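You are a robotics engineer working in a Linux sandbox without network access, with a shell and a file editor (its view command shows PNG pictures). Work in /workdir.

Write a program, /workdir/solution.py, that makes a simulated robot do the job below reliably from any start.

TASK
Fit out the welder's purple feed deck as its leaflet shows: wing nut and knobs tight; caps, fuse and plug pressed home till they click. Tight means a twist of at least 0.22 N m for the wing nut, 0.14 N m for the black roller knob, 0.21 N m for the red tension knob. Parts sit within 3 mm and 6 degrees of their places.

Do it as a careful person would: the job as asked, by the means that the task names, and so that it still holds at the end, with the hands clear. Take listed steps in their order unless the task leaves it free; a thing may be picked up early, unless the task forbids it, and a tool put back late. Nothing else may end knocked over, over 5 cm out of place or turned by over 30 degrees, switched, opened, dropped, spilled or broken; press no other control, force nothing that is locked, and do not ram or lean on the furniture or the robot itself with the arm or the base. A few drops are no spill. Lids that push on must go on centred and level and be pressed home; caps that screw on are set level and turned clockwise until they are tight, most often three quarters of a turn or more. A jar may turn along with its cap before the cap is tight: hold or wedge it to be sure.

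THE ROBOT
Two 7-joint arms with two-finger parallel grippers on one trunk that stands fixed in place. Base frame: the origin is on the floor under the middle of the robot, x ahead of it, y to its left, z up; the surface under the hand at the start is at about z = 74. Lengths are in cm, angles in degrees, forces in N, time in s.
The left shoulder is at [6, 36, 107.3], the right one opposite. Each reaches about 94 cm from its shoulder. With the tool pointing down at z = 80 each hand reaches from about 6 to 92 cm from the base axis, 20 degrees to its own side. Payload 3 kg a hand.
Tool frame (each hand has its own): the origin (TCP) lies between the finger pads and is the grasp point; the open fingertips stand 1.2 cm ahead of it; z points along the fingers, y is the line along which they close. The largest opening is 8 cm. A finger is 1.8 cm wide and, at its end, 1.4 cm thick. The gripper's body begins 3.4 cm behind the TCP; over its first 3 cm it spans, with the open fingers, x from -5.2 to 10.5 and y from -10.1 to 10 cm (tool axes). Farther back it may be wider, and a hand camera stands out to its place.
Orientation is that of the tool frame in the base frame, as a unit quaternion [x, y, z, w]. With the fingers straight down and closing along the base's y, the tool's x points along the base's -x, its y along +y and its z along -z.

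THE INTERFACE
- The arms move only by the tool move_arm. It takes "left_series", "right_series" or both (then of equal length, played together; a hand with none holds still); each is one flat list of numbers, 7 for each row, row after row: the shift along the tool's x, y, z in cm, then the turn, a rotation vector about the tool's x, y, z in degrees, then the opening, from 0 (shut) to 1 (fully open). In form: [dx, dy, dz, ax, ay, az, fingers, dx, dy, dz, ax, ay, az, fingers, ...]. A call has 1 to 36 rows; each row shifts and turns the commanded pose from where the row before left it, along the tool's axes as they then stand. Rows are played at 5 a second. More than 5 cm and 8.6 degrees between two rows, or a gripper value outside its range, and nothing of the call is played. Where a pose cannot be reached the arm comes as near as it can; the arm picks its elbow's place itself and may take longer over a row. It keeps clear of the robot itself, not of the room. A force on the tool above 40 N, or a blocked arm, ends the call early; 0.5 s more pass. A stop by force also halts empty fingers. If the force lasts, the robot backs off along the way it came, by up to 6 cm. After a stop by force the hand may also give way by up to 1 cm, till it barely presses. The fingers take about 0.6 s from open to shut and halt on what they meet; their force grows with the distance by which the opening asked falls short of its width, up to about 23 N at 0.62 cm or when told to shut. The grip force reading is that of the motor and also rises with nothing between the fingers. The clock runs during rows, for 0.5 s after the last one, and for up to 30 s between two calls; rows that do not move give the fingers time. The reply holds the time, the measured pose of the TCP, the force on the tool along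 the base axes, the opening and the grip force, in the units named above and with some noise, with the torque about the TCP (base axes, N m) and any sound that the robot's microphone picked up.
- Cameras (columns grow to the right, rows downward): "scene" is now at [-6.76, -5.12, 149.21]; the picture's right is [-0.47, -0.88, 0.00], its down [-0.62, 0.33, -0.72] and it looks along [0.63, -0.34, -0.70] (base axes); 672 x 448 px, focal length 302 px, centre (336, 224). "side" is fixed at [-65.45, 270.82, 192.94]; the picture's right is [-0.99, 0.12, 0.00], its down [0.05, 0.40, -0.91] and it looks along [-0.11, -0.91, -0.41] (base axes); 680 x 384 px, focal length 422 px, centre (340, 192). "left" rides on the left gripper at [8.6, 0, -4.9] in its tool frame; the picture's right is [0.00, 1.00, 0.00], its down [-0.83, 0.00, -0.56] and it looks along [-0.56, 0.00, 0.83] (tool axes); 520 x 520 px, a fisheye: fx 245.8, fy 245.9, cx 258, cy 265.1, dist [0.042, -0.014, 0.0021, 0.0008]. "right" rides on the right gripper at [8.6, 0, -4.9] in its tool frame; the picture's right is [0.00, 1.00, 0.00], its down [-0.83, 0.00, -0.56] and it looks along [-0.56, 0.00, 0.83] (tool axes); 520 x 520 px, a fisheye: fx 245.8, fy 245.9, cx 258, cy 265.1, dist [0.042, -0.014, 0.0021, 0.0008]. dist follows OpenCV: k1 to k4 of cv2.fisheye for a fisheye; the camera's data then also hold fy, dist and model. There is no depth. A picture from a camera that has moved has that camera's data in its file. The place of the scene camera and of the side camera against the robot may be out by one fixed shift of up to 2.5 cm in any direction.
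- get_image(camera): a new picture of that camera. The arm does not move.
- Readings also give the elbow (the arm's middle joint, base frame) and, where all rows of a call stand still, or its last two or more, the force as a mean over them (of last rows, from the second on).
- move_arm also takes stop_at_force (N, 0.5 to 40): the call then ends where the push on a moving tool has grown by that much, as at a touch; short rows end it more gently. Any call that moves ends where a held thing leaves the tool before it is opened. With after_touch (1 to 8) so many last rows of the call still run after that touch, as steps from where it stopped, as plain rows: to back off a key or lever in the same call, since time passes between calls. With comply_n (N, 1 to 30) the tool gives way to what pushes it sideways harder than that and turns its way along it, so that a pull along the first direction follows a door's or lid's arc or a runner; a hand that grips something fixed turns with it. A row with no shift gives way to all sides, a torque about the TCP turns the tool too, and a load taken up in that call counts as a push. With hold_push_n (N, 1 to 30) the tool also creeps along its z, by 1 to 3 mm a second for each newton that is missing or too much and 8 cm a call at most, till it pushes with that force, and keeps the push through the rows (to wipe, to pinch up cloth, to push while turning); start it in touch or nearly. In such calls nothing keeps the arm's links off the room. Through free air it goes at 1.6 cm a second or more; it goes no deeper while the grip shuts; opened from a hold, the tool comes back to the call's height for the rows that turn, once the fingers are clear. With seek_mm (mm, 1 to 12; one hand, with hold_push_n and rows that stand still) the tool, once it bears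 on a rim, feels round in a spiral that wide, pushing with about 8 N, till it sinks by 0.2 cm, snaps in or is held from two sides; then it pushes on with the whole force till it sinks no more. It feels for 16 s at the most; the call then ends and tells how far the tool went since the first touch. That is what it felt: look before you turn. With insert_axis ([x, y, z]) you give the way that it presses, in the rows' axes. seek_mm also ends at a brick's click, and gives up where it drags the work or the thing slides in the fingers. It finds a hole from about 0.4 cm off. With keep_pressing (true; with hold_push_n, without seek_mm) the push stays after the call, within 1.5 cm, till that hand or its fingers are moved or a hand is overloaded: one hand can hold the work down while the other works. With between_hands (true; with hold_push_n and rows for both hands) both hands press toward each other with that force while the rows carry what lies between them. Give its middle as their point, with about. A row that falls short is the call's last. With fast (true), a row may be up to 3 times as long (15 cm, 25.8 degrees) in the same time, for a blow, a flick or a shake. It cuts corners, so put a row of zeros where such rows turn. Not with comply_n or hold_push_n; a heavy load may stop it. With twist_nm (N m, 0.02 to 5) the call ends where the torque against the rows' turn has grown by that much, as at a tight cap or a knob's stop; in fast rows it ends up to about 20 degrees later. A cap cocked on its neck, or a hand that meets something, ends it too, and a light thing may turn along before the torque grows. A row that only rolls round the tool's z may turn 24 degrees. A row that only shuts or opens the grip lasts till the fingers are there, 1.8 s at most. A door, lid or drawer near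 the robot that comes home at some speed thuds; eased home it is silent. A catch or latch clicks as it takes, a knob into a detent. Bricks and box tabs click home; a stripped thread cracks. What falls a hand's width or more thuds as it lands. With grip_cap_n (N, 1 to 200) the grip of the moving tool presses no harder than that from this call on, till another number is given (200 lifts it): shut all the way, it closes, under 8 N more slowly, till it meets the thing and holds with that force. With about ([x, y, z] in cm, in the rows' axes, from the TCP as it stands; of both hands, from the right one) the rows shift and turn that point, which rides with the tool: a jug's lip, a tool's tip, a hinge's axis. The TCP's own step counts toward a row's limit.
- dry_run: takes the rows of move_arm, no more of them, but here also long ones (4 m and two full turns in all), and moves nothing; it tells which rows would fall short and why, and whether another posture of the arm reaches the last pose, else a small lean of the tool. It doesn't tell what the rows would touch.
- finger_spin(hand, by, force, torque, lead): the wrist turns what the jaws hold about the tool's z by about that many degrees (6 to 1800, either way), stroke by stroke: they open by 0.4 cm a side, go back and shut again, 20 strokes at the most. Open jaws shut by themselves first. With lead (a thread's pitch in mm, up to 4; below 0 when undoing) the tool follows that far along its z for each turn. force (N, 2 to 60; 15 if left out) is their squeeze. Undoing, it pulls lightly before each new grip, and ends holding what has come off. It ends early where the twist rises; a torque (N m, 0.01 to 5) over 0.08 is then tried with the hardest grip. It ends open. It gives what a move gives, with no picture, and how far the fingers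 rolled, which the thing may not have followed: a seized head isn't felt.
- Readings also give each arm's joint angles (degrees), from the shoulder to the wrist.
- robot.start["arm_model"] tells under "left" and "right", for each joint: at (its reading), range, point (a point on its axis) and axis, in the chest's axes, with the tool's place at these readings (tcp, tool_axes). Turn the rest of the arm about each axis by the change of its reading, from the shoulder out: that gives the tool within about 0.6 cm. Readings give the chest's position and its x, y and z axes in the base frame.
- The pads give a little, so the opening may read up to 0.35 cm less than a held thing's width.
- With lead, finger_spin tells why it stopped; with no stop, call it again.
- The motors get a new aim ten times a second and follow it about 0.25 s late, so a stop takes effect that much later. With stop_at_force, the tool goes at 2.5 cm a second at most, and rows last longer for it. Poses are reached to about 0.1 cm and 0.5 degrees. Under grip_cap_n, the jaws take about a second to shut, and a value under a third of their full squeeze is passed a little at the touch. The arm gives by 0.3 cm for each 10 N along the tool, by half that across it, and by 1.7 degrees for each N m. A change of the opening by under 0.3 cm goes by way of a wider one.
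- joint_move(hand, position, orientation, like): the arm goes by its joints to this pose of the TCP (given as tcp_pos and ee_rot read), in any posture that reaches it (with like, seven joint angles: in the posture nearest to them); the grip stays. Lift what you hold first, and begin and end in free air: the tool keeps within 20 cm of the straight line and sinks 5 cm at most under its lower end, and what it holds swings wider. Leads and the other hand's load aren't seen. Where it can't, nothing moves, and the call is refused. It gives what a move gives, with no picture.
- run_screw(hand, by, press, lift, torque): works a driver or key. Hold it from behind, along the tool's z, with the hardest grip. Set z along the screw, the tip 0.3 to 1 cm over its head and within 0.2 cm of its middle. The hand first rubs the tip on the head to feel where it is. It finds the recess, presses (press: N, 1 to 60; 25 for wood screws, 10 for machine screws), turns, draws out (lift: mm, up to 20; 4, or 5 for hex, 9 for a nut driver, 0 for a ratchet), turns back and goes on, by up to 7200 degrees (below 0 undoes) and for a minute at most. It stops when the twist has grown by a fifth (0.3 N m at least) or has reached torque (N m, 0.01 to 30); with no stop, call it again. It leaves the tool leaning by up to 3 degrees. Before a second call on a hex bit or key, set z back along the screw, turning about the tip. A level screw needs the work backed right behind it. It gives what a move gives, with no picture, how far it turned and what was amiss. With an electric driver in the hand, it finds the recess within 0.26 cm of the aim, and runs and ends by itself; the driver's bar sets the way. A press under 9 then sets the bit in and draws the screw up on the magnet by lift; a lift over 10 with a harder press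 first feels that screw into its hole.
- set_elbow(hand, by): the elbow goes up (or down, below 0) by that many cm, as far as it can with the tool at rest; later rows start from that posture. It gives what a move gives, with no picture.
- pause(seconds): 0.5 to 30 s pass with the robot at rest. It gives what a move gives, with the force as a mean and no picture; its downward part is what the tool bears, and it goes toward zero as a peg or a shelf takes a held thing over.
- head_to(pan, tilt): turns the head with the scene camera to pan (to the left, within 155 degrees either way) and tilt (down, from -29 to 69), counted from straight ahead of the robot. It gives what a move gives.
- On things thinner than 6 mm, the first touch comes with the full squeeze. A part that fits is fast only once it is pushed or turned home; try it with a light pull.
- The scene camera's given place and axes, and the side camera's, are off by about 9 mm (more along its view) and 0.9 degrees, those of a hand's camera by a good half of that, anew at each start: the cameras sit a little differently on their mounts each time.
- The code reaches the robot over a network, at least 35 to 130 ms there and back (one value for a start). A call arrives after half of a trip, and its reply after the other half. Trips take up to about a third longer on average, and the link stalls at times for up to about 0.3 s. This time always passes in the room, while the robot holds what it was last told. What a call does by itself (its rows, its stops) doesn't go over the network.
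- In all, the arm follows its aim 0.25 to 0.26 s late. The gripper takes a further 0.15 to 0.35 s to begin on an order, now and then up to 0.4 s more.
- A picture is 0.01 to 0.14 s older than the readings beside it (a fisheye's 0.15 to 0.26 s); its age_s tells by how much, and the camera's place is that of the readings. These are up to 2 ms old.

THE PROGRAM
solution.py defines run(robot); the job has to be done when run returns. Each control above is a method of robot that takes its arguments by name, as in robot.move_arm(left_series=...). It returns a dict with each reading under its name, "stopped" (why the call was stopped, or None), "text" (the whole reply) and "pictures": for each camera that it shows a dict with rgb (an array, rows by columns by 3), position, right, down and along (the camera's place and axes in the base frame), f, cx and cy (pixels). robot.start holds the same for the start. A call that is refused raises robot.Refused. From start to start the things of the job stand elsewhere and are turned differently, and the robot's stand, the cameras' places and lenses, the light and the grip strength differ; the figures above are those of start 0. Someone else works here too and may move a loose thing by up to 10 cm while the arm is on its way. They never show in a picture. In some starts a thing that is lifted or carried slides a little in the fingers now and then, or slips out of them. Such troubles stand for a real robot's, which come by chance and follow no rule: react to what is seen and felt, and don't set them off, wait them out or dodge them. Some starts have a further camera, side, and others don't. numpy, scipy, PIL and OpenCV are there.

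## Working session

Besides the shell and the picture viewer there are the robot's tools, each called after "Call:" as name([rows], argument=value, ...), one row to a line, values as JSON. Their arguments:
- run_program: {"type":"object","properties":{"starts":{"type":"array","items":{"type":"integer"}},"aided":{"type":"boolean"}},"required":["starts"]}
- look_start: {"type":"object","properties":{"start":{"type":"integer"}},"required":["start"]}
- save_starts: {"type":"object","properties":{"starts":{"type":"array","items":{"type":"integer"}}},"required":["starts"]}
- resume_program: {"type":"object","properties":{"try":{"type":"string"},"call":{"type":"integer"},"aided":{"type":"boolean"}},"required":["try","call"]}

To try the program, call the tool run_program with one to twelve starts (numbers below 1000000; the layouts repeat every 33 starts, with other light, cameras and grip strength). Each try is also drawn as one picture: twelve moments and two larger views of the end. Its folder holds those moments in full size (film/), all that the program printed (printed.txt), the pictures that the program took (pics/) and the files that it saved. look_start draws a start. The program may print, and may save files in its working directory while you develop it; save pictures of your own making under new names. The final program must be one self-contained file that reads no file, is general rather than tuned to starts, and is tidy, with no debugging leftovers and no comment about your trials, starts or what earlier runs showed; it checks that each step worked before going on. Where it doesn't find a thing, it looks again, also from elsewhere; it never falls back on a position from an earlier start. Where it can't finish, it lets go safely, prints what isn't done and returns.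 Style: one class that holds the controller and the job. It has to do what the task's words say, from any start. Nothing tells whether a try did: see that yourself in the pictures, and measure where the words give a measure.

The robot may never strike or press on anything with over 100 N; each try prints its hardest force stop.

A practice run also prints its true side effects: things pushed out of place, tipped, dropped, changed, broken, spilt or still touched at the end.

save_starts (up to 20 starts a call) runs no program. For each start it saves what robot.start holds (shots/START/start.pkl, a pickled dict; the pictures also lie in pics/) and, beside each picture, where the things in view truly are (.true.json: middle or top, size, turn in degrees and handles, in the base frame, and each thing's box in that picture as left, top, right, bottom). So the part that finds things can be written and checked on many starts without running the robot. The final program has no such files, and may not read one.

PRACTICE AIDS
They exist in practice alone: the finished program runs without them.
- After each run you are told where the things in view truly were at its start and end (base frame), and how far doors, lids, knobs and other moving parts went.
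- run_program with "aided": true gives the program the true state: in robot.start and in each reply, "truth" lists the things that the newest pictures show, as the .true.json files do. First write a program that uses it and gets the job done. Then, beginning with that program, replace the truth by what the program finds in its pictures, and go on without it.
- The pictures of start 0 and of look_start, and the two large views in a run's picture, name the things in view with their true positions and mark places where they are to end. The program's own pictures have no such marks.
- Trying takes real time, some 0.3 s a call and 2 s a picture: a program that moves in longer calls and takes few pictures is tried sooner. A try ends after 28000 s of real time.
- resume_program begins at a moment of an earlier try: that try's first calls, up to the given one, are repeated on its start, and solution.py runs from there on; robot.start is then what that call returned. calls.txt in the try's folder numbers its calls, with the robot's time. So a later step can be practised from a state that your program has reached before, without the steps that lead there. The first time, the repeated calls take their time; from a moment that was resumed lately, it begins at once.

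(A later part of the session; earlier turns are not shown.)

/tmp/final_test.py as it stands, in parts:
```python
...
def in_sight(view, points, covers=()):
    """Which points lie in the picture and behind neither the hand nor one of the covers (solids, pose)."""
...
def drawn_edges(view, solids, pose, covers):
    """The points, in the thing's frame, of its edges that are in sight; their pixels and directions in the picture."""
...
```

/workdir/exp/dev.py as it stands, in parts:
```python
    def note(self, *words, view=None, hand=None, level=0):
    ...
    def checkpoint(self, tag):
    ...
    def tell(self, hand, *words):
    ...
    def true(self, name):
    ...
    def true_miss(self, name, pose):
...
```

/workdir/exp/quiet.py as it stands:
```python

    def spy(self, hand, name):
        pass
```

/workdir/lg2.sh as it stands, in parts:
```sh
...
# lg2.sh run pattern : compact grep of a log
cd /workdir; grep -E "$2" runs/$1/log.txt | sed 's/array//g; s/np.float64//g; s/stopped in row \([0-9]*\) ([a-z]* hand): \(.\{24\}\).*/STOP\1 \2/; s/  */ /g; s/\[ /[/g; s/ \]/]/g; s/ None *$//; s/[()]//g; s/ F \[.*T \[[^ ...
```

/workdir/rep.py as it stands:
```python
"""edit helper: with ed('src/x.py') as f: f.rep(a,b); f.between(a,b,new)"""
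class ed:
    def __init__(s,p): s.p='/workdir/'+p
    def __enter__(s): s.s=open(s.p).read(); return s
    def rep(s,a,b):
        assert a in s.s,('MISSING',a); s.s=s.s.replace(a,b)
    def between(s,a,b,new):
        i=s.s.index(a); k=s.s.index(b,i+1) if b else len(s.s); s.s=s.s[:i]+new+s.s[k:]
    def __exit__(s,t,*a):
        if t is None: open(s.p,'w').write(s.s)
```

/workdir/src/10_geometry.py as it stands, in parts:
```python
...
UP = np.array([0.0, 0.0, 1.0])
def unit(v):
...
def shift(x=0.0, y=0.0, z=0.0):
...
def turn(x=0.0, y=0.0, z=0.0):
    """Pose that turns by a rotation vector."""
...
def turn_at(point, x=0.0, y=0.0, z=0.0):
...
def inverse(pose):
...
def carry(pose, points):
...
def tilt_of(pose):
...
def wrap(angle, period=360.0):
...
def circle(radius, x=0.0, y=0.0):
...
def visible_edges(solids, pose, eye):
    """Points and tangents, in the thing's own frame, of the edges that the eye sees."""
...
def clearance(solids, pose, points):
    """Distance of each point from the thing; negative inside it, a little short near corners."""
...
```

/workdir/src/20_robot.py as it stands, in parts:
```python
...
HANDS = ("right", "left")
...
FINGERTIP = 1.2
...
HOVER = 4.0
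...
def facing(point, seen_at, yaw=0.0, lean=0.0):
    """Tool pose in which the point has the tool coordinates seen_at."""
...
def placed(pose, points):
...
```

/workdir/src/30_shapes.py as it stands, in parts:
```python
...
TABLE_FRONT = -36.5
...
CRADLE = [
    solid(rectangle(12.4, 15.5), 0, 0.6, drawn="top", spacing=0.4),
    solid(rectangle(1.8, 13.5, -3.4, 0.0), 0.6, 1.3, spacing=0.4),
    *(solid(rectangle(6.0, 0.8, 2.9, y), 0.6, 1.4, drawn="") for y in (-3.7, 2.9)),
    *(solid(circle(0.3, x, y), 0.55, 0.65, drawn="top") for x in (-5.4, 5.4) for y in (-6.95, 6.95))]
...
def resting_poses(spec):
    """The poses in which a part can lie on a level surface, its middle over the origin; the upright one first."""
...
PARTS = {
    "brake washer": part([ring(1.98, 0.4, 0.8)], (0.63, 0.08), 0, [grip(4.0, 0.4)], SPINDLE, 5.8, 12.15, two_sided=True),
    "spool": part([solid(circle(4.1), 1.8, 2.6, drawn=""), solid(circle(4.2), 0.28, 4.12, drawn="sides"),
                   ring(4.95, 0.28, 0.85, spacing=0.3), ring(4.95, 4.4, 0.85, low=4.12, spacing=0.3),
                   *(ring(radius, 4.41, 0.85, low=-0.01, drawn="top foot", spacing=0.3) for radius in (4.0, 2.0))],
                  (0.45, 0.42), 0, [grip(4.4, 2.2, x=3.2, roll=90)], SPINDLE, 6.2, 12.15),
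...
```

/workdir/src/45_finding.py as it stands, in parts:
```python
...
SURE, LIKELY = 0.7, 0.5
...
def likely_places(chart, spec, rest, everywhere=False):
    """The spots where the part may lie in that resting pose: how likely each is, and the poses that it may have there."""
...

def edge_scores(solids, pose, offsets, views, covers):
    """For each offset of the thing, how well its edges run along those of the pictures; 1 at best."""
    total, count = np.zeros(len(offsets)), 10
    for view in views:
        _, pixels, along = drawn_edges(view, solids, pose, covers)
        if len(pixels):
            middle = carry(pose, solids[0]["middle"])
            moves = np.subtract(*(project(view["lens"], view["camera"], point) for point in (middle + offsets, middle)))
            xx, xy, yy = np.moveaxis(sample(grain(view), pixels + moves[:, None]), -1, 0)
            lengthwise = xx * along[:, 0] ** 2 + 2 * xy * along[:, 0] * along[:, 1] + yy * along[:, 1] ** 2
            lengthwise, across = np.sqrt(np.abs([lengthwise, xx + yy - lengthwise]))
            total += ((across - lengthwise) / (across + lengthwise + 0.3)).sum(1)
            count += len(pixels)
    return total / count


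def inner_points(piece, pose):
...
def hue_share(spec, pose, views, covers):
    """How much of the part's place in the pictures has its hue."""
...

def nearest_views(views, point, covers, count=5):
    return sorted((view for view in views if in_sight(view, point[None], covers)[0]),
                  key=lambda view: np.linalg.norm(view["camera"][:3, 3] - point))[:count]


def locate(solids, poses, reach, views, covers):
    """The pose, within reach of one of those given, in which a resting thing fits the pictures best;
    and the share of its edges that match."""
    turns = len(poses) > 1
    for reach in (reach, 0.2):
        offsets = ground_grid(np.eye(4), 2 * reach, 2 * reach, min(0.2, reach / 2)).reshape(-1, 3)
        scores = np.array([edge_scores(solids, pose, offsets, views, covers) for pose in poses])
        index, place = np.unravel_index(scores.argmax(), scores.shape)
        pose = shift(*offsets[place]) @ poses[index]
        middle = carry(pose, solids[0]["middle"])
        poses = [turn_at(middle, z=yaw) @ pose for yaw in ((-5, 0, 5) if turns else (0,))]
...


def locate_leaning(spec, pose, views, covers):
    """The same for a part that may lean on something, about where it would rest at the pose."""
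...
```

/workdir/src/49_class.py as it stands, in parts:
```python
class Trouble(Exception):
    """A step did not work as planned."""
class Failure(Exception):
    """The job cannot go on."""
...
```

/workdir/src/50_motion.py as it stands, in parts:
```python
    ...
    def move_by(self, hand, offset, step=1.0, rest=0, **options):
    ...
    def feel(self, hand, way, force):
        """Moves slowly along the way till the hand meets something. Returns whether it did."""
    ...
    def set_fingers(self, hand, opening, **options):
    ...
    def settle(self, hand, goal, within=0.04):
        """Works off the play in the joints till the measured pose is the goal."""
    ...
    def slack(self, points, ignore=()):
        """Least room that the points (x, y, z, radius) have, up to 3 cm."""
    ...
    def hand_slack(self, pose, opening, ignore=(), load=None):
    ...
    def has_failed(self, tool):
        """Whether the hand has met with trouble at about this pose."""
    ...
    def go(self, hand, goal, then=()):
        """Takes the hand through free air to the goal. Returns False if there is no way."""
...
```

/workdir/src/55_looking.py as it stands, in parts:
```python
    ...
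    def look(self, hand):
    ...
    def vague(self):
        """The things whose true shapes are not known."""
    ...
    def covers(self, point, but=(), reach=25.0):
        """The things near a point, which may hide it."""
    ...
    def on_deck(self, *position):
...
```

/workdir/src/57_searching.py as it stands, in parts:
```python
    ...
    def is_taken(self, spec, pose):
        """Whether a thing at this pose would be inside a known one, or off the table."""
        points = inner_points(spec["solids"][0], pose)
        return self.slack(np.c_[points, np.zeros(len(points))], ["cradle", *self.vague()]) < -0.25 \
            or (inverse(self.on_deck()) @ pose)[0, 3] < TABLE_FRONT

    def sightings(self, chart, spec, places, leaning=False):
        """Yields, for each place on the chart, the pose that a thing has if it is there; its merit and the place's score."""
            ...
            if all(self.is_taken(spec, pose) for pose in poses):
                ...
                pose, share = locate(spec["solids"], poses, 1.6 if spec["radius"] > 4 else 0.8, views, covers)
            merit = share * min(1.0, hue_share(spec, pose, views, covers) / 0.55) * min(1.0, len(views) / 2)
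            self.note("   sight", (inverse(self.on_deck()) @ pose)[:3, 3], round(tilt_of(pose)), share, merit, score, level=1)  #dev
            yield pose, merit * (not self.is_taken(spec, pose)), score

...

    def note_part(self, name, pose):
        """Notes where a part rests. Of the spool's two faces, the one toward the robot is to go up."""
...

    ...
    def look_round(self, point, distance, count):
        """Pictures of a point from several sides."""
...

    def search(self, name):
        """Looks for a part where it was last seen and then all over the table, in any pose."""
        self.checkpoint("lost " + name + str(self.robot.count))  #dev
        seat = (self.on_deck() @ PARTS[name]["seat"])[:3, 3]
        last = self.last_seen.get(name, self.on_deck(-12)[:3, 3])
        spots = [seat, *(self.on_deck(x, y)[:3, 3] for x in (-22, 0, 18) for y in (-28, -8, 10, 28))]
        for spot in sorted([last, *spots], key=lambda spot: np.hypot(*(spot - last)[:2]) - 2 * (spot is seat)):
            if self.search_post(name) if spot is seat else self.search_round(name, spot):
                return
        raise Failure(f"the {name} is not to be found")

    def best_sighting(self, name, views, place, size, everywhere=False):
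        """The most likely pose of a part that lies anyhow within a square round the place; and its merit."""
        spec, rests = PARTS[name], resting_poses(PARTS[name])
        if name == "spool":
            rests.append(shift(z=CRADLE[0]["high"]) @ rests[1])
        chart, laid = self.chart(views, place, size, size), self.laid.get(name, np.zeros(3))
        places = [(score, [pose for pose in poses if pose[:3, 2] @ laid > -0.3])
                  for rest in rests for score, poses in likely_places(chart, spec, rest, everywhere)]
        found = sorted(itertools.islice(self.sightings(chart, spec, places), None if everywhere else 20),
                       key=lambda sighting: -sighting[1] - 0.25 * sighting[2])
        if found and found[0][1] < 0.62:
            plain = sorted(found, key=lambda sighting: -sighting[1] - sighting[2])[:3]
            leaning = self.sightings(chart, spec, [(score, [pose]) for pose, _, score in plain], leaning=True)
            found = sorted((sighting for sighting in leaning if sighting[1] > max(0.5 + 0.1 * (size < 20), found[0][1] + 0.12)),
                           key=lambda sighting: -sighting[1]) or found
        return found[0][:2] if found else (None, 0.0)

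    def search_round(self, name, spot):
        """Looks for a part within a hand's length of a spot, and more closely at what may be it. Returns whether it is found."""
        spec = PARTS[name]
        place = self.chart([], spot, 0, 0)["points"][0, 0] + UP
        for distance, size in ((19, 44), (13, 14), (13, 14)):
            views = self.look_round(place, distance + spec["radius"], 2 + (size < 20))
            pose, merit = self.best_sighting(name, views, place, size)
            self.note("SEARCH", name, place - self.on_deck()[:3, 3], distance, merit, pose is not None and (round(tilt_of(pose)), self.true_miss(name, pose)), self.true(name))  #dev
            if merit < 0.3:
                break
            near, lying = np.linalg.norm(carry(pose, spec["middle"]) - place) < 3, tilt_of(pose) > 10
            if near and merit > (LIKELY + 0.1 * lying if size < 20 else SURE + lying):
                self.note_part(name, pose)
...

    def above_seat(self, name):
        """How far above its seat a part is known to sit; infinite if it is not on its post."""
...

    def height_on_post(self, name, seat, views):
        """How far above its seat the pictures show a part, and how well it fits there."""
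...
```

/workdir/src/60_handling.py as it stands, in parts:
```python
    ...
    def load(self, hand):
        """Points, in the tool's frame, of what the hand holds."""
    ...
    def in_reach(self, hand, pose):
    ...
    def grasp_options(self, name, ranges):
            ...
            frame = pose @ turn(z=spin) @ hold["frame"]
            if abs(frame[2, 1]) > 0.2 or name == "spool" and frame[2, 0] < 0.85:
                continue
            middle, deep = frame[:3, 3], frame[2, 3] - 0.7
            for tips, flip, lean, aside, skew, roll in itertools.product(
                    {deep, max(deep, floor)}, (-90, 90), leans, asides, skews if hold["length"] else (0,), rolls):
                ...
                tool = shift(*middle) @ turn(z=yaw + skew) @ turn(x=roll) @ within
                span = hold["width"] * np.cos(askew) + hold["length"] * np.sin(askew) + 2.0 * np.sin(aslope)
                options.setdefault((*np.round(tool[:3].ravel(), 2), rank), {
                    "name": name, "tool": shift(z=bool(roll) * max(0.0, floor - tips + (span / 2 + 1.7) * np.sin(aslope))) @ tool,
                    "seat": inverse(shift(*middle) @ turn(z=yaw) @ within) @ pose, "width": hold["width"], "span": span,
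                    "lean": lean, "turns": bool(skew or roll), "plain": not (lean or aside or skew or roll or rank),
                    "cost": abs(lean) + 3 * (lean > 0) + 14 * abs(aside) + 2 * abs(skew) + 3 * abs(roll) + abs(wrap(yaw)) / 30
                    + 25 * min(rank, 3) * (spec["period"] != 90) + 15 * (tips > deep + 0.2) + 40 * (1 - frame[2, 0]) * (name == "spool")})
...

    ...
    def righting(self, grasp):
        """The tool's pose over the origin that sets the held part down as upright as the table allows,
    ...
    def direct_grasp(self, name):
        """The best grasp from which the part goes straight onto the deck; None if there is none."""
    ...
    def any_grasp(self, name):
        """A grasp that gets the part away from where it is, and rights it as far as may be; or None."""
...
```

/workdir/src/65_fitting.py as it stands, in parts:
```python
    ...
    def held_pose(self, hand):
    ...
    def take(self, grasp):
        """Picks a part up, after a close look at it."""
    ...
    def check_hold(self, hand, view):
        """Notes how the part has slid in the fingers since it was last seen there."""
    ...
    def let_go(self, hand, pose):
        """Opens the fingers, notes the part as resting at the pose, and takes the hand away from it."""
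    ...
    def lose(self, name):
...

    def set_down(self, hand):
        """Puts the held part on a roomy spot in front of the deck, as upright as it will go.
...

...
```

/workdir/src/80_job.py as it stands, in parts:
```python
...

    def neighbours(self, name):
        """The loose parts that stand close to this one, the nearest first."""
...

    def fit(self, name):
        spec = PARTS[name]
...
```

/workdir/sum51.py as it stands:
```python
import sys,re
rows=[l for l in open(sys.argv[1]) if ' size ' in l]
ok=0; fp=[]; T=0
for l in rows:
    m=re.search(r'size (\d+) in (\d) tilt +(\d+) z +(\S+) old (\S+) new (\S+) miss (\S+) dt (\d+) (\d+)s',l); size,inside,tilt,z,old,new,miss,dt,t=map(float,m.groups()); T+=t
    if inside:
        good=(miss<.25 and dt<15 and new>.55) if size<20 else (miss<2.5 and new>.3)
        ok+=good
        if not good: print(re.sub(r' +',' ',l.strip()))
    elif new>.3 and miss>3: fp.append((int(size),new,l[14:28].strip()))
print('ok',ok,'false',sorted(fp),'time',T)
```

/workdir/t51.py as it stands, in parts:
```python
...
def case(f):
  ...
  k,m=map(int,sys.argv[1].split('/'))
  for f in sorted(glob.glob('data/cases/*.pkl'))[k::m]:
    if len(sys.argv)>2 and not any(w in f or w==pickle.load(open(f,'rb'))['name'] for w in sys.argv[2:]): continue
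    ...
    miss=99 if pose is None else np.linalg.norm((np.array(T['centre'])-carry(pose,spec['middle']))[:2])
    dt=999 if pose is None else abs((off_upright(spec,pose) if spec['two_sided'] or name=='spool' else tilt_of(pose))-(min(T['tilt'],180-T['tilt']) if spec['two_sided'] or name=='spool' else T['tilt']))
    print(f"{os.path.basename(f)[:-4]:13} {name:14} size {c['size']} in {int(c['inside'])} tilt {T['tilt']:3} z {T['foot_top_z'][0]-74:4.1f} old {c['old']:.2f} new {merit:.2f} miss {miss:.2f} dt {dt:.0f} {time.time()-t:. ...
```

View /workdir/v/a.png

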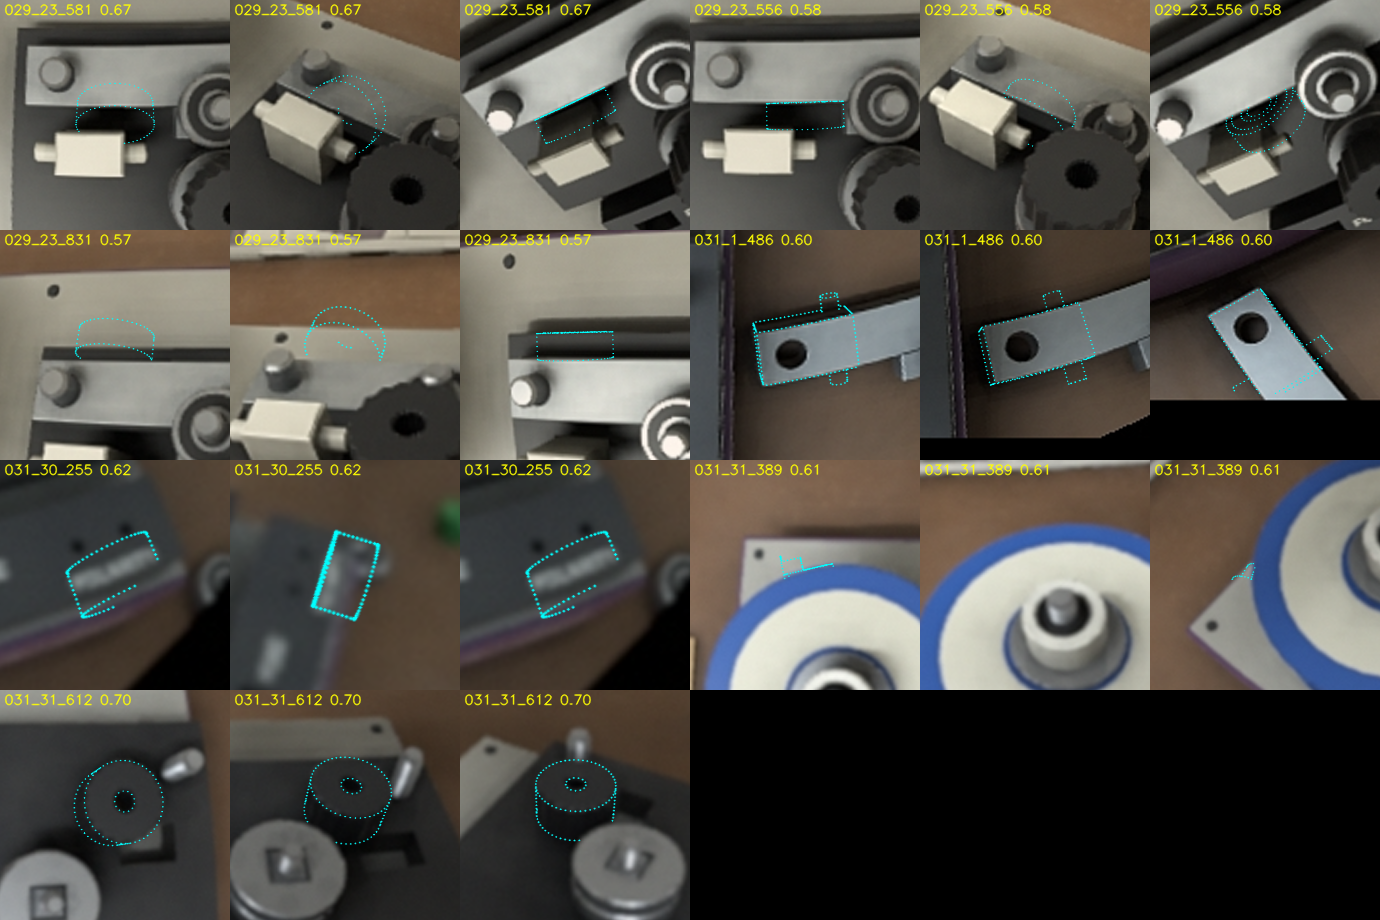

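```bash
cd /workdir && cat > t54.py <<'EOF'
from t51 import *
k,m=map(int,sys.argv[1].split('/')); R=[]
for f in sorted(glob.glob('data/cases/*.pkl'))[k::m]:
    j,c=case(f); name=c['name']; spec=PARTS[name]; T=c['truth']; orig=j.sightings
    def spy(chart,spec,places,leaning=False):
        for pose,merit,score in orig(chart,spec,places,leaning):
            mid=carry(pose,spec['middle']); miss=np.linalg.norm(np.array(T['centre'])[:2]-mid[:2])
            two=spec['two_sided'] or name=='spool'; fold=lambda a:min(a,180-a) if two else a
            dt=abs(fold(tilt_of(pose))-fold(T['tilt']))
            if merit>.35:
                cov=j.covers(mid); V=nearest_views(c['views'],mid,cov)
                if V:
                    es=edge_scores(spec['solids'],pose,np.zeros((1,3)),V,cov)[0]
                    per=[edge_scores(spec['solids'],pose,np.zeros((1,3)),[v],cov)[0] for v in V]
                    vis=sum(len(drawn_edges(v,spec['solids'],pose,cov)[0]) for v in V)/sum(len(visible_edges(spec['solids'],pose,v['camera'][:3,3])) for v in V)
                    R.append(dict(f=os.path.basename(f)[:-4],name=name,size=c['size'],lean=leaning,merit=merit,score=score,es=es,esmin=min(per),vis=vis,miss=miss,dt=dt,tilt=tilt_of(pose),z=mid[2]-74))
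            yield pose,merit,score
    j.sightings=spy; j.best_sighting(name,c['views'],c['place'],c['size'])
pickle.dump(R,open(f'/tmp/feat{k}.pkl','wb'))
EOF
export OMP_NUM_THREADS=1; timeout 570 python3 t54.py 0/2 & timeout 570 python3 t54.py 1/2; wait; python3 - <<'EOF'
import pickle,numpy as np
R=sum((pickle.load(open(f'/tmp/feat{k}.pkl','rb')) for k in (0,1)),[])
P=lambda r:print(f"{r['f']:12} {r['name']:14} L{int(r['lean'])} merit {r['merit']:.2f} blob {r['score']:.2f} es {r['es']:.2f} min {r['esmin']:.2f} vis {r['vis']:.2f} tilt {r['tilt']:.0f} z {r['z']:.1f} miss {r['miss']:.1f}")
for size in (14,44):
    T=[r for r in R if r['size']==size and r['miss']<.3 and r['dt']<12]; F=[r for r in R if r['size']==size and r['miss']>2]
    print('SIZE',size,len(T),len(F))
    for k in ('merit','es','esmin','vis'): print(k,'true',np.round(np.percentile([r[k] for r in T],[0,5,25,50]),2),'false',np.round(np.percentile([r[k] for r in F],[50,75,95,100]),2))
    if size==14:
        for r in sorted(T,key=lambda r:r['es'])[:8]: P(r)
        print()
        for r in sorted(F,key=lambda r:-r['es'])[:8]: P(r)
EOF
```

```text
SIZE 14 80 60
merit true [0.38 0.42 0.64 0.68] false [0.46 0.52 0.6  0.67]
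es true [0.26 0.29 0.38 0.44] false [0.31 0.37 0.4  0.42]
esmin true [0.13 0.15 0.3  0.36] false [0.06 0.12 0.28 0.33]
vis true [0.83 0.89 1.   1.  ] false [0.94 0.97 1.   1.  ]
031_30_450   wing nut       L0 merit 0.42 blob 0.78 es 0.26 min 0.13 vis 1.00 tilt 106 z 0.8 miss 0.1
031_30_407   wing nut       L0 merit 0.40 blob 0.77 es 0.26 min 0.14 vis 1.00 tilt 106 z 0.8 miss 0.1
031_30_433   wing nut       L0 merit 0.42 blob 0.77 es 0.27 min 0.15 vis 1.00 tilt 106 z 0.8 miss 0.1
031_32_658   outlet guide   L0 merit 0.38 blob 0.71 es 0.28 min 0.19 vis 1.00 tilt 78 z 1.5 miss 0.3
031_30_424   wing nut       L0 merit 0.46 blob 0.77 es 0.30 min 0.14 vis 1.00 tilt 106 z 0.8 miss 0.1
031_30_467   wing nut       L0 merit 0.45 blob 0.76 es 0.30 min 0.15 vis 1.00 tilt 106 z 0.8 miss 0.1
031_31_612   black knob     L1 merit 0.70 blob 0.22 es 0.32 min 0.27 vis 0.95 tilt 1 z 6.0 miss 0.1
031_1_694    green cap      L0 merit 0.59 blob 0.64 es 0.33 min 0.30 vis 1.00 tilt 90 z 0.8 miss 0.2

029_23_840   idler bearing  L1 merit 0.60 blob 0.20 es 0.42 min 0.06 vis 0.96 tilt 92 z 6.4 miss 6.1
029_23_713   idler bearing  L1 merit 0.57 blob 0.18 es 0.41 min 0.03 vis 0.95 tilt 89 z 6.4 miss 5.5
029_23_840   idler bearing  L1 merit 0.53 blob 0.20 es 0.41 min 0.05 vis 0.96 tilt 92 z 6.3 miss 3.2
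031_1_486    inlet guide    L1 merit 0.60 blob 0.45 es 0.40 min 0.33 vis 0.95 tilt 87 z 0.3 miss 9.4
029_23_713   idler bearing  L1 merit 0.56 blob 0.21 es 0.40 min 0.05 vis 0.94 tilt 89 z 6.3 miss 4.1
029_23_556   idler bearing  L1 merit 0.61 blob 0.26 es 0.40 min 0.11 vis 0.61 tilt 88 z 6.1 miss 3.5
029_23_547   idler bearing  L1 merit 0.45 blob 0.28 es 0.40 min 0.10 vis 1.00 tilt 95 z 6.4 miss 3.3
031_1_486    inlet guide    L0 merit 0.47 blob 0.45 es 0.39 min 0.30 vis 0.95 tilt 90 z 0.6 miss 9.4
SIZE 44 132 151
merit true [0.39 0.51 0.7  0.79] false [0.41 0.46 0.63 0.83]
es true [0.23 0.33 0.38 0.47] false [0.19 0.25 0.4  0.63]
esmin true [0.16 0.25 0.34 0.42] false [0.13 0.19 0.35 0.63]
vis true [0.76 0.96 1.   1.  ] false [1. 1. 1. 1.]
```

```bash
cd /workdir && python3 - <<'EOF'
from rep import ed
with ed('src/45_finding.py') as f:
    f.rep('''def nearest_views(''','''def merit_of(spec, pose, share, views, covers):
    """How surely the pictures show a thing at a pose where that share of its edges match; none of them may deny it."""
    worst = min((edge_scores(spec["solids"], pose, np.zeros((1, 3)), [view], covers)[0] for view in views), default=0.0)
    return share * np.prod(np.clip([hue_share(spec, pose, views, covers) / 0.55, len(views) / 2, 0.3 + 4 * worst], 0, 1))


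def nearest_views(''')
with ed('src/57_searching.py') as f:
    f.rep('''            merit = share * min(1.0, hue_share(spec, pose, views, covers) / 0.55) * min(1.0, len(views) / 2)
''','''            merit = merit_of(spec, pose, share, views, covers)
''')
    f.rep('''        points = inner_points(spec["solids"][0], pose)
        return self.slack(np.c_[points, np.zeros(len(points))], ["cradle", *self.vague()]) < -0.25 \\
''','''        points = np.vstack([inner_points(spec["solids"][0], pose), carry(pose, spec["solids"][0]["middle"])])
        return self.slack(np.c_[points, np.zeros(len(points))], ["cradle", *self.vague()]) < -0.25 \\
''')
    f.rep('''if sighting[1] > max(0.5 + 0.1 * (size < 20), found[0][1] + 0.12)),''','''if sighting[1] > max(0.35 + 0.25 * (size < 20), found[0][1] + 0.12)),''')
EOF
export OMP_NUM_THREADS=1; timeout 570 python3 t51.py 0/2 > /tmp/a1.txt 2>&1 & timeout 570 python3 t51.py 1/2 > /tmp/a2.txt 2>&1; wait; cat /tmp/a1.txt /tmp/a2.txt | sort > /tmp/new.txt; wc -l /tmp/new.txt; python3 sum51.py /tmp/new.txt | grep -v "029_23.* 44 in"
R1="027_start14 027_start15 027_start16 027_start17 027_start19 027_start5 029_start20 029_start21 029_start22 029_start23"; R2="029_start24 029_start25 031_start0 031_start1 031_start26 031_start27 031_start28 031_start30 031_start31 031_start32"; timeout 300 python3 t35.py -1 $R1 > /tmp/a1.txt 2>&1 & timeout 300 python3 t35.py -1 $R2 > /tmp/a2.txt 2>&1; wait; cat /tmp/a1.txt /tmp/a2.txt | sed 's/array//g; s/np.float64//g; s/  */ /g; s/\[((0.*//' | grep -v "missing \[\] low {} off {}" | cut -c1-230
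```

```text
214 /tmp/new.txt
029_23_556 idler bearing size 14 in 1 tilt 0 z 6.2 old 0.56 new 0.21 miss 2.43 dt 90 2s
029_23_581 idler bearing size 14 in 1 tilt 0 z 6.2 old 0.51 new 0.21 miss 2.40 dt 90 3s
029_23_668 idler bearing size 14 in 1 tilt 0 z 6.2 old 0.32 new 0.32 miss 4.30 dt 90 2s
029_23_713 idler bearing size 14 in 1 tilt 0 z 6.2 old 0.53 new 0.25 miss 5.50 dt 90 3s
029_23_747 idler bearing size 14 in 1 tilt 0 z 6.2 old 0.43 new 0.21 miss 4.42 dt 90 4s
029_23_831 idler bearing size 14 in 1 tilt 0 z 6.2 old 0.45 new 0.36 miss 6.44 dt 90 3s
029_24_605 inlet guide size 44 in 1 tilt 0 z 0.0 old 0.53 new 0.27 miss 0.89 dt 74 2s
031_0_164 spool size 14 in 1 tilt 79 z -0.5 old 0.19 new 0.70 miss 0.07 dt 22 7s
031_1_441 inlet guide size 44 in 1 tilt 0 z 4.0 old 0.46 new 0.44 miss 9.31 dt 90 3s
031_1_467 inlet guide size 44 in 1 tilt 0 z 4.0 old 0.56 new 0.57 miss 9.35 dt 90 2s
031_1_486 inlet guide size 14 in 1 tilt 0 z 4.0 old 0.46 new 0.60 miss 9.39 dt 87 4s
031_30_255 collar size 44 in 1 tilt 180 z 0.0 old 0.60 new 0.56 miss 19.19 dt 90 2s
031_30_293 collar size 44 in 1 tilt 180 z 0.0 old 0.61 new 0.57 miss 19.22 dt 90 2s
031_31_602 black knob size 44 in 1 tilt 0 z 5.2 old 0.36 new 0.24 miss 20.98 dt 90 3s
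031_31_636 black knob size 14 in 1 tilt 0 z 5.2 old 0.41 new 0.25 miss 9.17 dt 90 4s
031_31_660 black knob size 14 in 1 tilt 0 z 5.2 old 0.28 new 0.14 miss 5.87 dt 90 5s
ok 167 false [(14, 0.31, 'idler bearing'), (14, 0.61, 'wing nut'), (44, 0.34, 'wing nut'), (44, 0.35, 'black knob'), (44, 0.37, 'idler bearing'), (44, 0.67, 'idler bearing')] time 328.0
027_start17 15s missing [] low {'fuse': 0.65} off {} 
027_start19 15s missing [] low {'spool': 0.64} off {} 
027_start5 14s missing [] low {'yellow cap': 0.66, 'green cap': 0.58} off {} 
029_start21 16s missing [] low {'green cap': 0.67} off {} 
029_start22 15s missing [] low {'spool': 0.63, 'yellow cap': 0.67, 'outlet guide': 0.67} off {} 
029_start23 15s missing [] low {'spool': 0.67} off {} 
029_start24 18s missing [] low {'fuse': 0.65} off {} 
031_start26 13s missing [] low {'spool': 0.66, 'yellow cap': 0.67} off {} 
031_start27 19s missing [] low {'yellow cap': 0.61, 'wing nut': 0.52} off {} 
031_start30 17s missing [] low {'outlet guide': 0.57, 'green cap': 0.64, 'wing nut': 0.67} off {} 
031_start31 17s missing [] low {'idler bearing': 0.52} off {'idler bearing': ([ 4.33, -43.75, 0. ])} 
```

```bash
cd /workdir && python3 - <<'EOF'
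from rep import ed
with ed('src/45_finding.py') as f:
    f.between('def merit_of(','def nearest_views(','''def agreement(spec, pose, views, covers):
    """Less than 1 if one of the pictures does not bear out that a thing has this pose."""
    worst = min((edge_scores(spec["solids"], pose, np.zeros((1, 3)), [view], covers)[0] for view in views), default=0.0)
    return np.clip(0.3 + 4 * worst, 0, 1)


''')
with ed('src/57_searching.py') as f:
    f.rep('''            merit = merit_of(spec, pose, share, views, covers)
''','''            merit = share * min(1.0, hue_share(spec, pose, views, covers) / 0.55) * min(1.0, len(views) / 2)
            merit *= agreement(spec, pose, views, covers) if wary else 1.0
''')
    f.rep('def sightings(self, chart, spec, places, leaning=False):','def sightings(self, chart, spec, places, wary=False, leaning=False):')
    f.rep('self.sightings(chart, spec, places), None if','self.sightings(chart, spec, places, wary=True), None if')
    f.rep('in plain], leaning=True)','in plain], wary=True, leaning=True)')
    f.rep('''carry(pose, spec["solids"][0]["middle"])])
        return self.slack''','''carry(pose, [piece["middle"] for piece in spec["solids"]])])
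        return self.slack''')
EOF
python3 - <<'EOF'
from t51 import *
for a,ev in (('031_1_486',0),('031_31_389',0),('031_31_636',1),('031_31_660',1),('031_31_612',1)):
    j,c=case(f'data/cases/{a}.pkl'); spec=PARTS[c['name']]; t=time.time()
    pose,merit=j.best_sighting(c['name'],c['views'],c['place'],c['size'],bool(ev)); m=carry(pose,spec['middle']); print(a,c['name'],merit,(inverse(j.on_deck())@[*m,1])[:3],tilt_of(pose),m-c['truth']['centre'],time.time()-t)
    if not ev: print('pressure arm' in j.things and (inverse(j.on_deck())@j.things['pressure arm']['pose'])[:3,3], c['views'][0]['truth']['pressure arm']['centre']-j.on_deck()[:3,3])
EOF
```

```text
031_1_486 inlet guide 0.6043478260869565 [  0.06 -17.34   0.33] 87.4093170952121 [-6.25 -7.01 -5.28] 2.9862170219421387
[  7.25 -23.68   0.01] [  0.03 -21.73   1.31]
031_31_389 wing nut 0.6083333333333333 [ 5.85 10.39  6.67] 97.78468576298232 [16.27  3.09  5.89] 1.3151988983154297
[ -6.18 -26.18  -0.01] [ -5.91 -25.71   1.29]
031_31_636 black knob 0.5079365079365079 [ 1.63 -9.91  6.1 ] 0.0 [ 0.04 -0.    0.01] 55.13224792480469
031_31_660 black knob 0.5950704225352113 [ 1.64 -9.91  6.1 ] 0.0 [ 0.05 -0.    0.01] 50.23149037361145
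031_31_612 black knob 0.6602564102564102 [ 1.61 -9.91  6.1 ] 0.0 [ 0.02 -0.01  0.01] 58.115700006484985
```

```bash
cd /workdir && python3 - <<'EOF'
from rep import ed
with ed('src/45_finding.py') as f:
    f.rep('''def edge_scores(solids, pose, offsets, views, covers):
    """For each offset of the thing, how well its edges run along those of the pictures; 1 at best."""''','''def edge_scores(solids, pose, offsets, views, covers, power=1.0):
    """For each offset of the thing, how well its edges run along those of the pictures; 1 at best.
    A power under 1 also rewards their number."""''')
    f.rep("    return total / count\n","    return total / count ** power\n")
    f.rep("scores = np.array([edge_scores(solids, pose, offsets, views, covers) for pose in poses])","scores = np.array([edge_scores(solids, pose, offsets, views, covers, power=0.6) for pose in poses])")
    f.between('def agreement(','def nearest_views(','''def agreement(spec, pose, views, covers):
    """Less than 1 if one of the pictures does not bear out that a thing has this pose, or if they show little of it."""
    points = np.vstack([inner_points(piece, pose) for piece in spec["solids"]])
    worst = min((edge_scores(spec["solids"], pose, np.zeros((1, 3)), [view], covers)[0] for view in views), default=0.0)
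    shown = max((in_sight(view, points, covers).mean() for view in views), default=0.0)
    return np.prod(np.clip([0.3 + 4 * worst, shown / 0.7], 0, 1))


''')
with ed('src/57_searching.py') as f:
    f.between('    def sightings(','    def note_part','''    def sightings(self, chart, spec, places, wary=False, leaning=False):
        """Yields, for each place on the chart, the pose that a thing has if it is there, with its merit and a rank."""
        for score, poses in sorted(places, key=lambda place: -place[0]):
            if all(self.is_taken(spec, pose) for pose in poses):
                continue
            middle = carry(poses[0], spec["middle"])
            covers = self.covers(middle)
            views = nearest_views([layer["view"] for layer in chart["layers"]], middle, covers)
            if leaning:
                pose, share = locate_leaning(spec, poses[0], views, covers)
            else:
                pose, share = locate(spec["solids"], poses, 1.6 if spec["radius"] > 4 else 0.8, views, covers)
            merit = share * min(1.0, hue_share(spec, pose, views, covers) / 0.55) * min(1.0, len(views) / 2)
            merit *= (not self.is_taken(spec, pose)) * (agreement(spec, pose, views, covers) if wary else 1.0)
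            edges = sum(len(drawn_edges(view, spec["solids"], pose, covers)[0]) for view in views)
            self.note("   sight", (inverse(self.on_deck()) @ pose)[:3, 3], round(tilt_of(pose)), share, merit, score, edges, level=1)  #dev
            yield {"pose": pose, "merit": merit, "score": score, "rank": merit + 0.25 * score + 0.2 * np.log(edges + 1)}

    def sight(self, chart, spec, rests, count=16):
        """The pose on the chart that a thing most likely has, and its merit."""
        best = None, 0.0
        places = [place for rest in rests for place in likely_places(chart, spec, rest)]
        for sighting in itertools.islice(self.sightings(chart, spec, places), count):
            if sighting["merit"] > best[1]:
                best = sighting["pose"], sighting["merit"]
            if best[1] > SURE:
                break
        return best

''')
    f.between('    def search(self','    def above_seat','''    def search(self, name):
        """Looks for a part where it was last seen and then all over the table, in any pose.
        If it is nowhere to be made out for sure, the best guess has to do."""
        self.checkpoint("lost " + name + str(self.robot.count))  #dev
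        last, guess = self.last_seen.get(name, self.on_deck(-12)[:3, 3]), (None, 0.35)
        steps = [(self.search_round, last, 0), (self.search_post, (self.on_deck() @ PARTS[name]["seat"])[:3, 3], -2),
                 (self.search_plates, self.on_deck(-1.5, -7.5, 6)[:3, 3], 18),
                 *((self.search_round, self.on_deck(x, y)[:3, 3], 0) for x in (-22, 0, 18) for y in (-28, -8, 10, 28))]
        for step, spot, _ in sorted(steps, key=lambda step: np.hypot(*(step[1] - last)[:2]) + step[2]):
            guess = max(guess, step(name, spot), key=lambda sighting: sighting[1])
            if guess[1] > LIKELY:
                break
        self.laid.pop(name, None)
        if guess[0] is None:
            raise Trouble(f"the {name} is not to be found")
        self.note_part(name, guess[0])

    def best_sighting(self, name, views, place, size, everywhere=False):
        """The most likely pose of a part that lies anyhow within a square round the place; and its merit."""
        spec, rests = PARTS[name], resting_poses(PARTS[name])
        if name == "spool":
            rests.append(shift(z=CRADLE[0]["high"]) @ rests[1])
        chart, laid = self.chart(views, place, size, size), self.laid.get(name, np.zeros(3))
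        places = [(score, [pose for pose in poses if pose[:3, 2] @ laid > -0.3])
                  for rest in rests for score, poses in likely_places(chart, spec, rest, everywhere)]
        found = list(itertools.islice(self.sightings(chart, spec, places, wary=True), None if everywhere else 20))
        best = max(found, key=lambda sighting: sighting["rank"], default={"pose": None, "merit": 0.0})
        if best["merit"] < 0.62:
            plainest = sorted(found, key=lambda sighting: -sighting["merit"] - sighting["score"])[:3]
            least = max(0.35 + 0.25 * (size < 20), best["merit"] + 0.12)
            for sighting in self.sightings(chart, spec, [(0, [seen["pose"]]) for seen in plainest], wary=True, leaning=True):
                if sighting["merit"] > max(least, best["merit"]):
                    best = sighting
        return best["pose"], best["merit"]

    def search_round(self, name, spot, first=(19, 44, False)):
        """Looks for a part within a hand's length of a spot, and more closely at what may be it.
        Returns its pose and that pose's merit."""
        spec = PARTS[name]
        place = self.chart([], spot, 0, 0)["points"][0, 0] + UP
        for distance, size, everywhere in (first, (13, 14, False), (13, 14, False)):
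            views = self.look_round(place, distance + spec["radius"], 2 + (size < 20))
            pose, merit = self.best_sighting(name, views, place, size, everywhere) if views else (None, 0.0)
            self.note("SEARCH", name, place - self.on_deck()[:3, 3], distance, merit, pose is not None and (round(tilt_of(pose)), self.true_miss(name, pose)), self.true(name))  #dev
            if merit < 0.25:
                break
            near, plain = np.linalg.norm(carry(pose, spec["middle"]) - place) < 3, tilt_of(pose) < 10 and merit > SURE
            if near and (size < 20 or plain and not spec["fixing"] == "click") or everywhere and merit > LIKELY:
                return pose, merit
            place = carry(pose, spec["middle"])
        return None, 0.0

    def search_plates(self, name, spot):
        """The same for the deck's black plates, against which a dark part shows by its edges alone."""
        return self.search_round(name, spot, first=(14, 14, True))

    def search_post(self, name, spot):
        """The same for the part's own post or socket."""
        spec, seat = PARTS[name], self.on_deck() @ PARTS[name]["seat"]
        views = self.look_round(spot + spec["height"] * UP, 13 + spec["radius"], 3)
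        height, merit = self.height_on_post(name, seat, views)
        self.note("POST", name, height, merit, self.true(name))  #dev
        return shift(z=height) @ seat, merit * (merit > LIKELY)

''')
EOF
export OMP_NUM_THREADS=1; timeout 570 python3 t51.py 0/2 > /tmp/a1.txt 2>&1 & timeout 570 python3 t51.py 1/2 > /tmp/a2.txt 2>&1; wait; cat /tmp/a1.txt /tmp/a2.txt | sort > /tmp/new.txt; wc -l /tmp/new.txt; python3 sum51.py /tmp/new.txt | grep -v "029_23.* in"; grep "in 1" /tmp/new.txt | awk '$(NF-1)>=15 && $(NF-3)<1' | head
```

```text
214 /tmp/new.txt
029_24_605 inlet guide size 44 in 1 tilt 0 z 0.0 old 0.53 new 0.27 miss 0.89 dt 74 2s
031_1_441 inlet guide size 44 in 1 tilt 0 z 4.0 old 0.46 new 0.44 miss 9.31 dt 90 3s
031_1_467 inlet guide size 44 in 1 tilt 0 z 4.0 old 0.56 new 0.57 miss 9.35 dt 90 2s
031_1_486 inlet guide size 14 in 1 tilt 0 z 4.0 old 0.46 new 0.60 miss 9.39 dt 87 3s
031_30_255 collar size 44 in 1 tilt 180 z 0.0 old 0.60 new 0.56 miss 19.19 dt 90 2s
031_30_293 collar size 44 in 1 tilt 180 z 0.0 old 0.61 new 0.57 miss 19.22 dt 90 2s
031_31_602 black knob size 44 in 1 tilt 0 z 5.2 old 0.36 new 0.25 miss 9.21 dt 90 4s
031_31_636 black knob size 14 in 1 tilt 0 z 5.2 old 0.41 new 0.25 miss 9.17 dt 90 6s
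031_31_660 black knob size 14 in 1 tilt 0 z 5.2 old 0.28 new 0.10 miss 7.57 dt 180 6s
031_32_909 yellow cap size 14 in 1 tilt 90 z -0.1 old 0.57 new 0.53 miss 0.04 dt 0 1s
031_32_918 yellow cap size 14 in 1 tilt 90 z -0.1 old 0.56 new 0.53 miss 0.04 dt 0 1s
ok 166 false [(14, 0.31, 'idler bearing'), (44, 0.33, 'wing nut'), (44, 0.35, 'black knob'), (44, 0.36, 'idler bearing'), (44, 0.67, 'idler bearing')] time 346.0
029_24_605    inlet guide    size 44 in 1 tilt   0 z  0.0 old 0.53 new 0.27 miss 0.89 dt 74 2s
031_0_135     spool          size 44 in 1 tilt  79 z -0.5 old 0.40 new 0.83 miss 0.06 dt 22 5s
031_0_154     spool          size 44 in 1 tilt  79 z -0.5 old 0.42 new 0.85 miss 0.04 dt 22 2s
```

```bash
cd /workdir && python3 - <<'EOF'
from rep import ed
with ed('src/57_searching.py') as f:
    f.rep('''            if guess[1] > LIKELY:
                break
        self.laid.pop(name, None)
        if guess[0] is None:
            raise Trouble(''','''            self.laid.pop(name, None)
            if guess[1] > LIKELY:
                break
        if guess[0] is None:
            raise Failure(''')
    f.rep('''plain and not spec["fixing"] == "click") or''','''plain) or''')
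with ed('src/60_handling.py') as f:
    f.rep('''            if abs(frame[2, 1]) > 0.2 or name == "spool" and frame[2, 0] < 0.85:
                continue
            middle, deep = frame[:3, 3], frame[2, 3] - 0.7
''','''            slope = np.degrees(np.arcsin(np.clip(frame[2, 1], -1, 1)))
            if abs(slope) > 25 or name == "spool" and frame[2, 0] < 0.85:
                continue
            middle, deep = frame[:3, 3], frame[2, 3] - 0.7
            levelled = turn_at(middle, *slope * unit(np.cross(UP, frame[:3, 1]))) @ pose
''')
    f.rep('''+ 2.0 * np.sin(aslope)
''','''+ 2.0 * np.sin(aslope + np.radians(abs(slope)))
''')
    f.rep('''@ within) @ pose, "width"''','''@ within) @ levelled, "width"''')
    f.rep('"turns": bool(skew or roll), "plain": not (lean or aside or skew or roll or rank),','"turns": bool(skew or roll or abs(slope) > 5), "plain": not (lean or aside or skew or roll or rank),')
    f.rep('+ 3 * abs(roll) + abs(wrap(yaw)) / 30','+ 3 * abs(roll) + 2 * abs(slope) + abs(wrap(yaw)) / 30')
with ed('src/65_fitting.py') as f:
    f.between('    def set_down(',None,'''    def openness(self, spot, but=None):
        """How far a spot on the table is from the nearest thing, or from the table's edge."""
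        return min((inverse(self.on_deck()) @ [*spot, 1])[0] - TABLE_FRONT,
                   *(clearance(thing["solids"], thing["pose"], spot[None] + 0.4 * UP)[0]
                     for name, thing in self.things.items() if name not in ("table", but)))

    def set_down(self, hand):
        """Puts the held part on a roomy spot in front of the deck, as upright as it will go.
        The spool goes back where it stood, as does a part for which there is no spot."""
        held = self.held[hand]
        name, (tool, tilt) = held["name"], self.righting(held)
        self.note("SET DOWN", name, "tilt", tilt)  #dev
        spec, here = PARTS[name], self.pose(hand)[:3, 3]

        def cost(spot):
            reach = np.hypot(*(spot - self.chain["right"]["points"][0])[:2])
            return 0.05 * np.linalg.norm(spot - here) + 0.25 * abs(reach - 55) - min(self.openness(spot), 9.0 + spec["radius"])

        spots = [self.on_deck(x, y)[:3, 3] for x in range(-28, -12, 3) for y in range(-18, 34, 3)]
        goals = [shift(*spot) @ turn(z=yaw) @ tool for spot in sorted(spots, key=cost)[:30]
                 for yaw in (0, 45, -45, 90, -90, 135, -135, 180) if name != "spool"]
        roomy = (goal for goal in goals if self.hand_slack(goal, held["width"] + 1, ("table",), self.load(hand)) > 0.8)
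        for goal in itertools.chain(roomy, [held["rest"] @ inverse(held["seat"])]):
            if self.go(hand, shift(z=HOVER) @ goal, [goal]):
                break
        else:
            raise Trouble(f"there is no spot to set the {name} down")
        floor = carry(goal @ held["seat"], spec["corners"])[:, 2].min()
        self.check_hold(hand, self.look(hand))
        self.move_by(hand, (floor + 0.6 - carry(self.held_pose(hand), spec["corners"])[:, 2].min()) * UP, step=0.5)
        self.feel(hand, -1.2 * UP, force=3)
        pose = self.held_pose(hand)
        self.let_go(hand, pose)
        self.lose(name)
        if abs(pose[2, 2]) < 0.5 and not spec["two_sided"]:
            self.laid[name] = pose[:3, 2]

    def drag(self, name):
        """Draws a part out into the open, with the shut fingertips on its top. Returns whether there was a way."""
        spec, pose = PARTS[name], self.things[name]["pose"]
        corners, middle = carry(pose, spec["corners"]), carry(pose, spec["middle"])
        body = np.c_[corners + 0.1 * UP, np.zeros(len(corners))]
        foot, top = (np.r_[middle[:2], height] for height in (corners[:, 2].min(), corners[:, 2].max()))
        least = min(0.0, self.slack(body, [name])) - 0.1
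        ways = [np.r_[offset, 0] for length in (2.5, 5.0) for offset in circle(length)]
        for way in sorted(ways, key=lambda way: -self.openness(foot + way, name))[:24]:
            shares = np.linspace(0, 1, 9)
            if any(self.slack(placed(shift(*share * way), body), [name]) < least for share in shares):
                continue
            for lean, yaw, hand in itertools.product((0, 15, -15, 30, -30, 42, -45), range(-180, 180, 30), HANDS):
                tool = facing(top, (0.9 * np.sign(lean), 0, FINGERTIP), yaw, lean)
                path = [shift(*share * way - 0.1 * UP) @ tool for share in shares]
                if self.has_failed(tool) or any(self.hand_slack(step, 0, [name]) < 0.1 for step in path) \\
                        or not self.in_reach(hand, tool):
                    continue
                self.set_fingers(hand, 0.0)
                if self.go(hand, shift(z=2.0) @ tool, path):
                    self.note("DRAG", name, hand, way, lean, yaw)  #dev
                    self.settle(hand, shift(z=0.6) @ tool, within=0.1)
                    self.lose(name)
                    self.spurned.append(tool)
                    if self.feel(hand, (foot[2] - top[2] - 0.4) * UP, force=4):
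                        self.move_by(hand, way, step=0.4, stop_at_force=12)
                        self.last_seen[name] = middle + way
                    self.tell(hand, "dragged")  #dev
                    self.move_by(hand, HOVER * UP)
                    return True
        return False
''')
with ed('src/80_job.py') as f:
    f.between('    def neighbours(','    def fit(','''    def in_the_way(self, name):
        """A grasp for one of the loose parts that keep the hands from this one; None if it is not they that do."""
        middle = carry(self.things[name]["pose"], PARTS[name]["middle"])[None]
        away = {other: clearance(self.things[other]["solids"], self.things[other]["pose"], middle)[0]
                for other in PARTS if other in self.things and other not in (name, "spool", *self.mounted)}
        near = {other: self.things.pop(other) for other in sorted(away, key=away.get) if away[other] < 5 + PARTS[name]["radius"]}
        helps = near and self.any_grasp(name)
        self.things.update(near)
        return next(filter(None, map(self.any_grasp, near)), None) if helps else None

    def fetch(self, name):
        """Gets the part into a hand from which it can go onto the deck, if need be by first moving it,
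        or what stands in its way, elsewhere. Returns that hand; None if the part is found on its seat."""
        for _ in range(8):
            if name not in self.things:
                self.search(name)
            if self.above_seat(name) < 0.25 and PARTS[name]["fixing"] != "screw":
                return None
            grasp = self.direct_grasp(name)
            if grasp is not None:
                self.take(grasp)
                return grasp["hand"]
            grasp = self.any_grasp(name) or self.in_the_way(name)
            if grasp is not None:
                self.take(grasp)
                self.set_down(grasp["hand"])
                self.search(grasp["name"])
            elif not self.drag(name):
                self.lose(name)
                self.spurned.clear()
                raise Trouble(f"no hand gets round the {name}")
        raise Trouble(f"the {name} cannot be brought upright")

''')
EOF
grep -n "hand_slack(pose, grasp" -B6 -A4 src/60_handling.py | head -5; ./build.sh exp/quiet.py exp/dev.py exp/r6.py && python3 t44.py 031_start26 1 | cut -c1-100
```

```text
44-        if self.held[hand] or too_far(self.chain[hand], tool) or self.has_failed(tool):
45-            return False
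46-        way = [shift(z=height) @ tool for height in (0, 1, 2.5, HOVER)]
47-        for spare, need in ((1.2, 0.4), (0.6, 0.15)):
48-            grasp["opening"], grasp["tight"] = grasp["span"] + spare, need < 0.4
parked 0.06825017929077148 17 1 [ -5.96 -50.44   3.11 154.11   2.47  76.3   -4.54]
[-2.31 32.43  1.  ] lll 0.3s rows 70 jm 1 0
[-23.64  32.3    1.  ] lll 1.3s rows 72 jm 101 0
[-13.91  -5.52   1.  ] rrr 0.3s rows 50 jm 2 0
[16.01 -6.54  1.  ] rrr 0.5s rows 74 jm 2 0
[ -0.12 -34.02   1.  ] rrr 0.4s rows 105 jm 1 0
[11.7   2.75  1.  ] rrr 0.3s rows 57 jm 2 0
[-12.88  20.77   1.  ] lll 0.4s rows 108 jm 2 0
[-14.41  -3.35   1.  ] rrr 0.4s rows 50 jm 2 0
[-24.23  -6.98   1.  ] rrr 0.4s rows 83 jm 2 0
[-20.2  -17.11   1.  ] rrr 0.3s rows 72 jm 0 0
[ 11.52 -15.81   1.  ] rrr 0.3s rows 63 jm 3 0
[-3.86 34.61  1.  ] lll 0.4s rows 106 jm 1 0
[ -0.61 -16.06   1.  ] rrr 0.5s rows 54 jm 2 0
[-22.68  33.83   1.  ] lll 0.3s rows 64 jm 1 0
[ -2.07 -27.66   1.  ] rrr 0.4s rows 63 jm 3 0
[ 4.16 19.92  1.  ] rrr 0.3s rows 68 jm 2 0
[ 3.55 30.05  1.  ] lll 0.3s rows 95 jm 2 0
[-29.7    2.06   1.  ] rrr 0.2s rows 56 jm 1 0
[ -5.36 -31.51   1.  ] the right arm finds no way to its rest[ 69.91  62.67 -66.83 138.76  91.33  18
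[ 5.2  25.39  1.  ] the right arm finds no way to its rest[ 69.91  62.67 -66.83 138.76  91.33  18.92
[  2.39 -17.27   1.  ] rrr 0.3s rows 52 jm 3 0
[16.71  0.68  1.  ] rrr 0.2s rows 75 jm 1 0
[-2.37 18.22  1.  ] rrr 0.4s rows 77 jm 3 0
[-23.42  23.01   1.  ] lll 0.3s rows 57 jm 2 0
```

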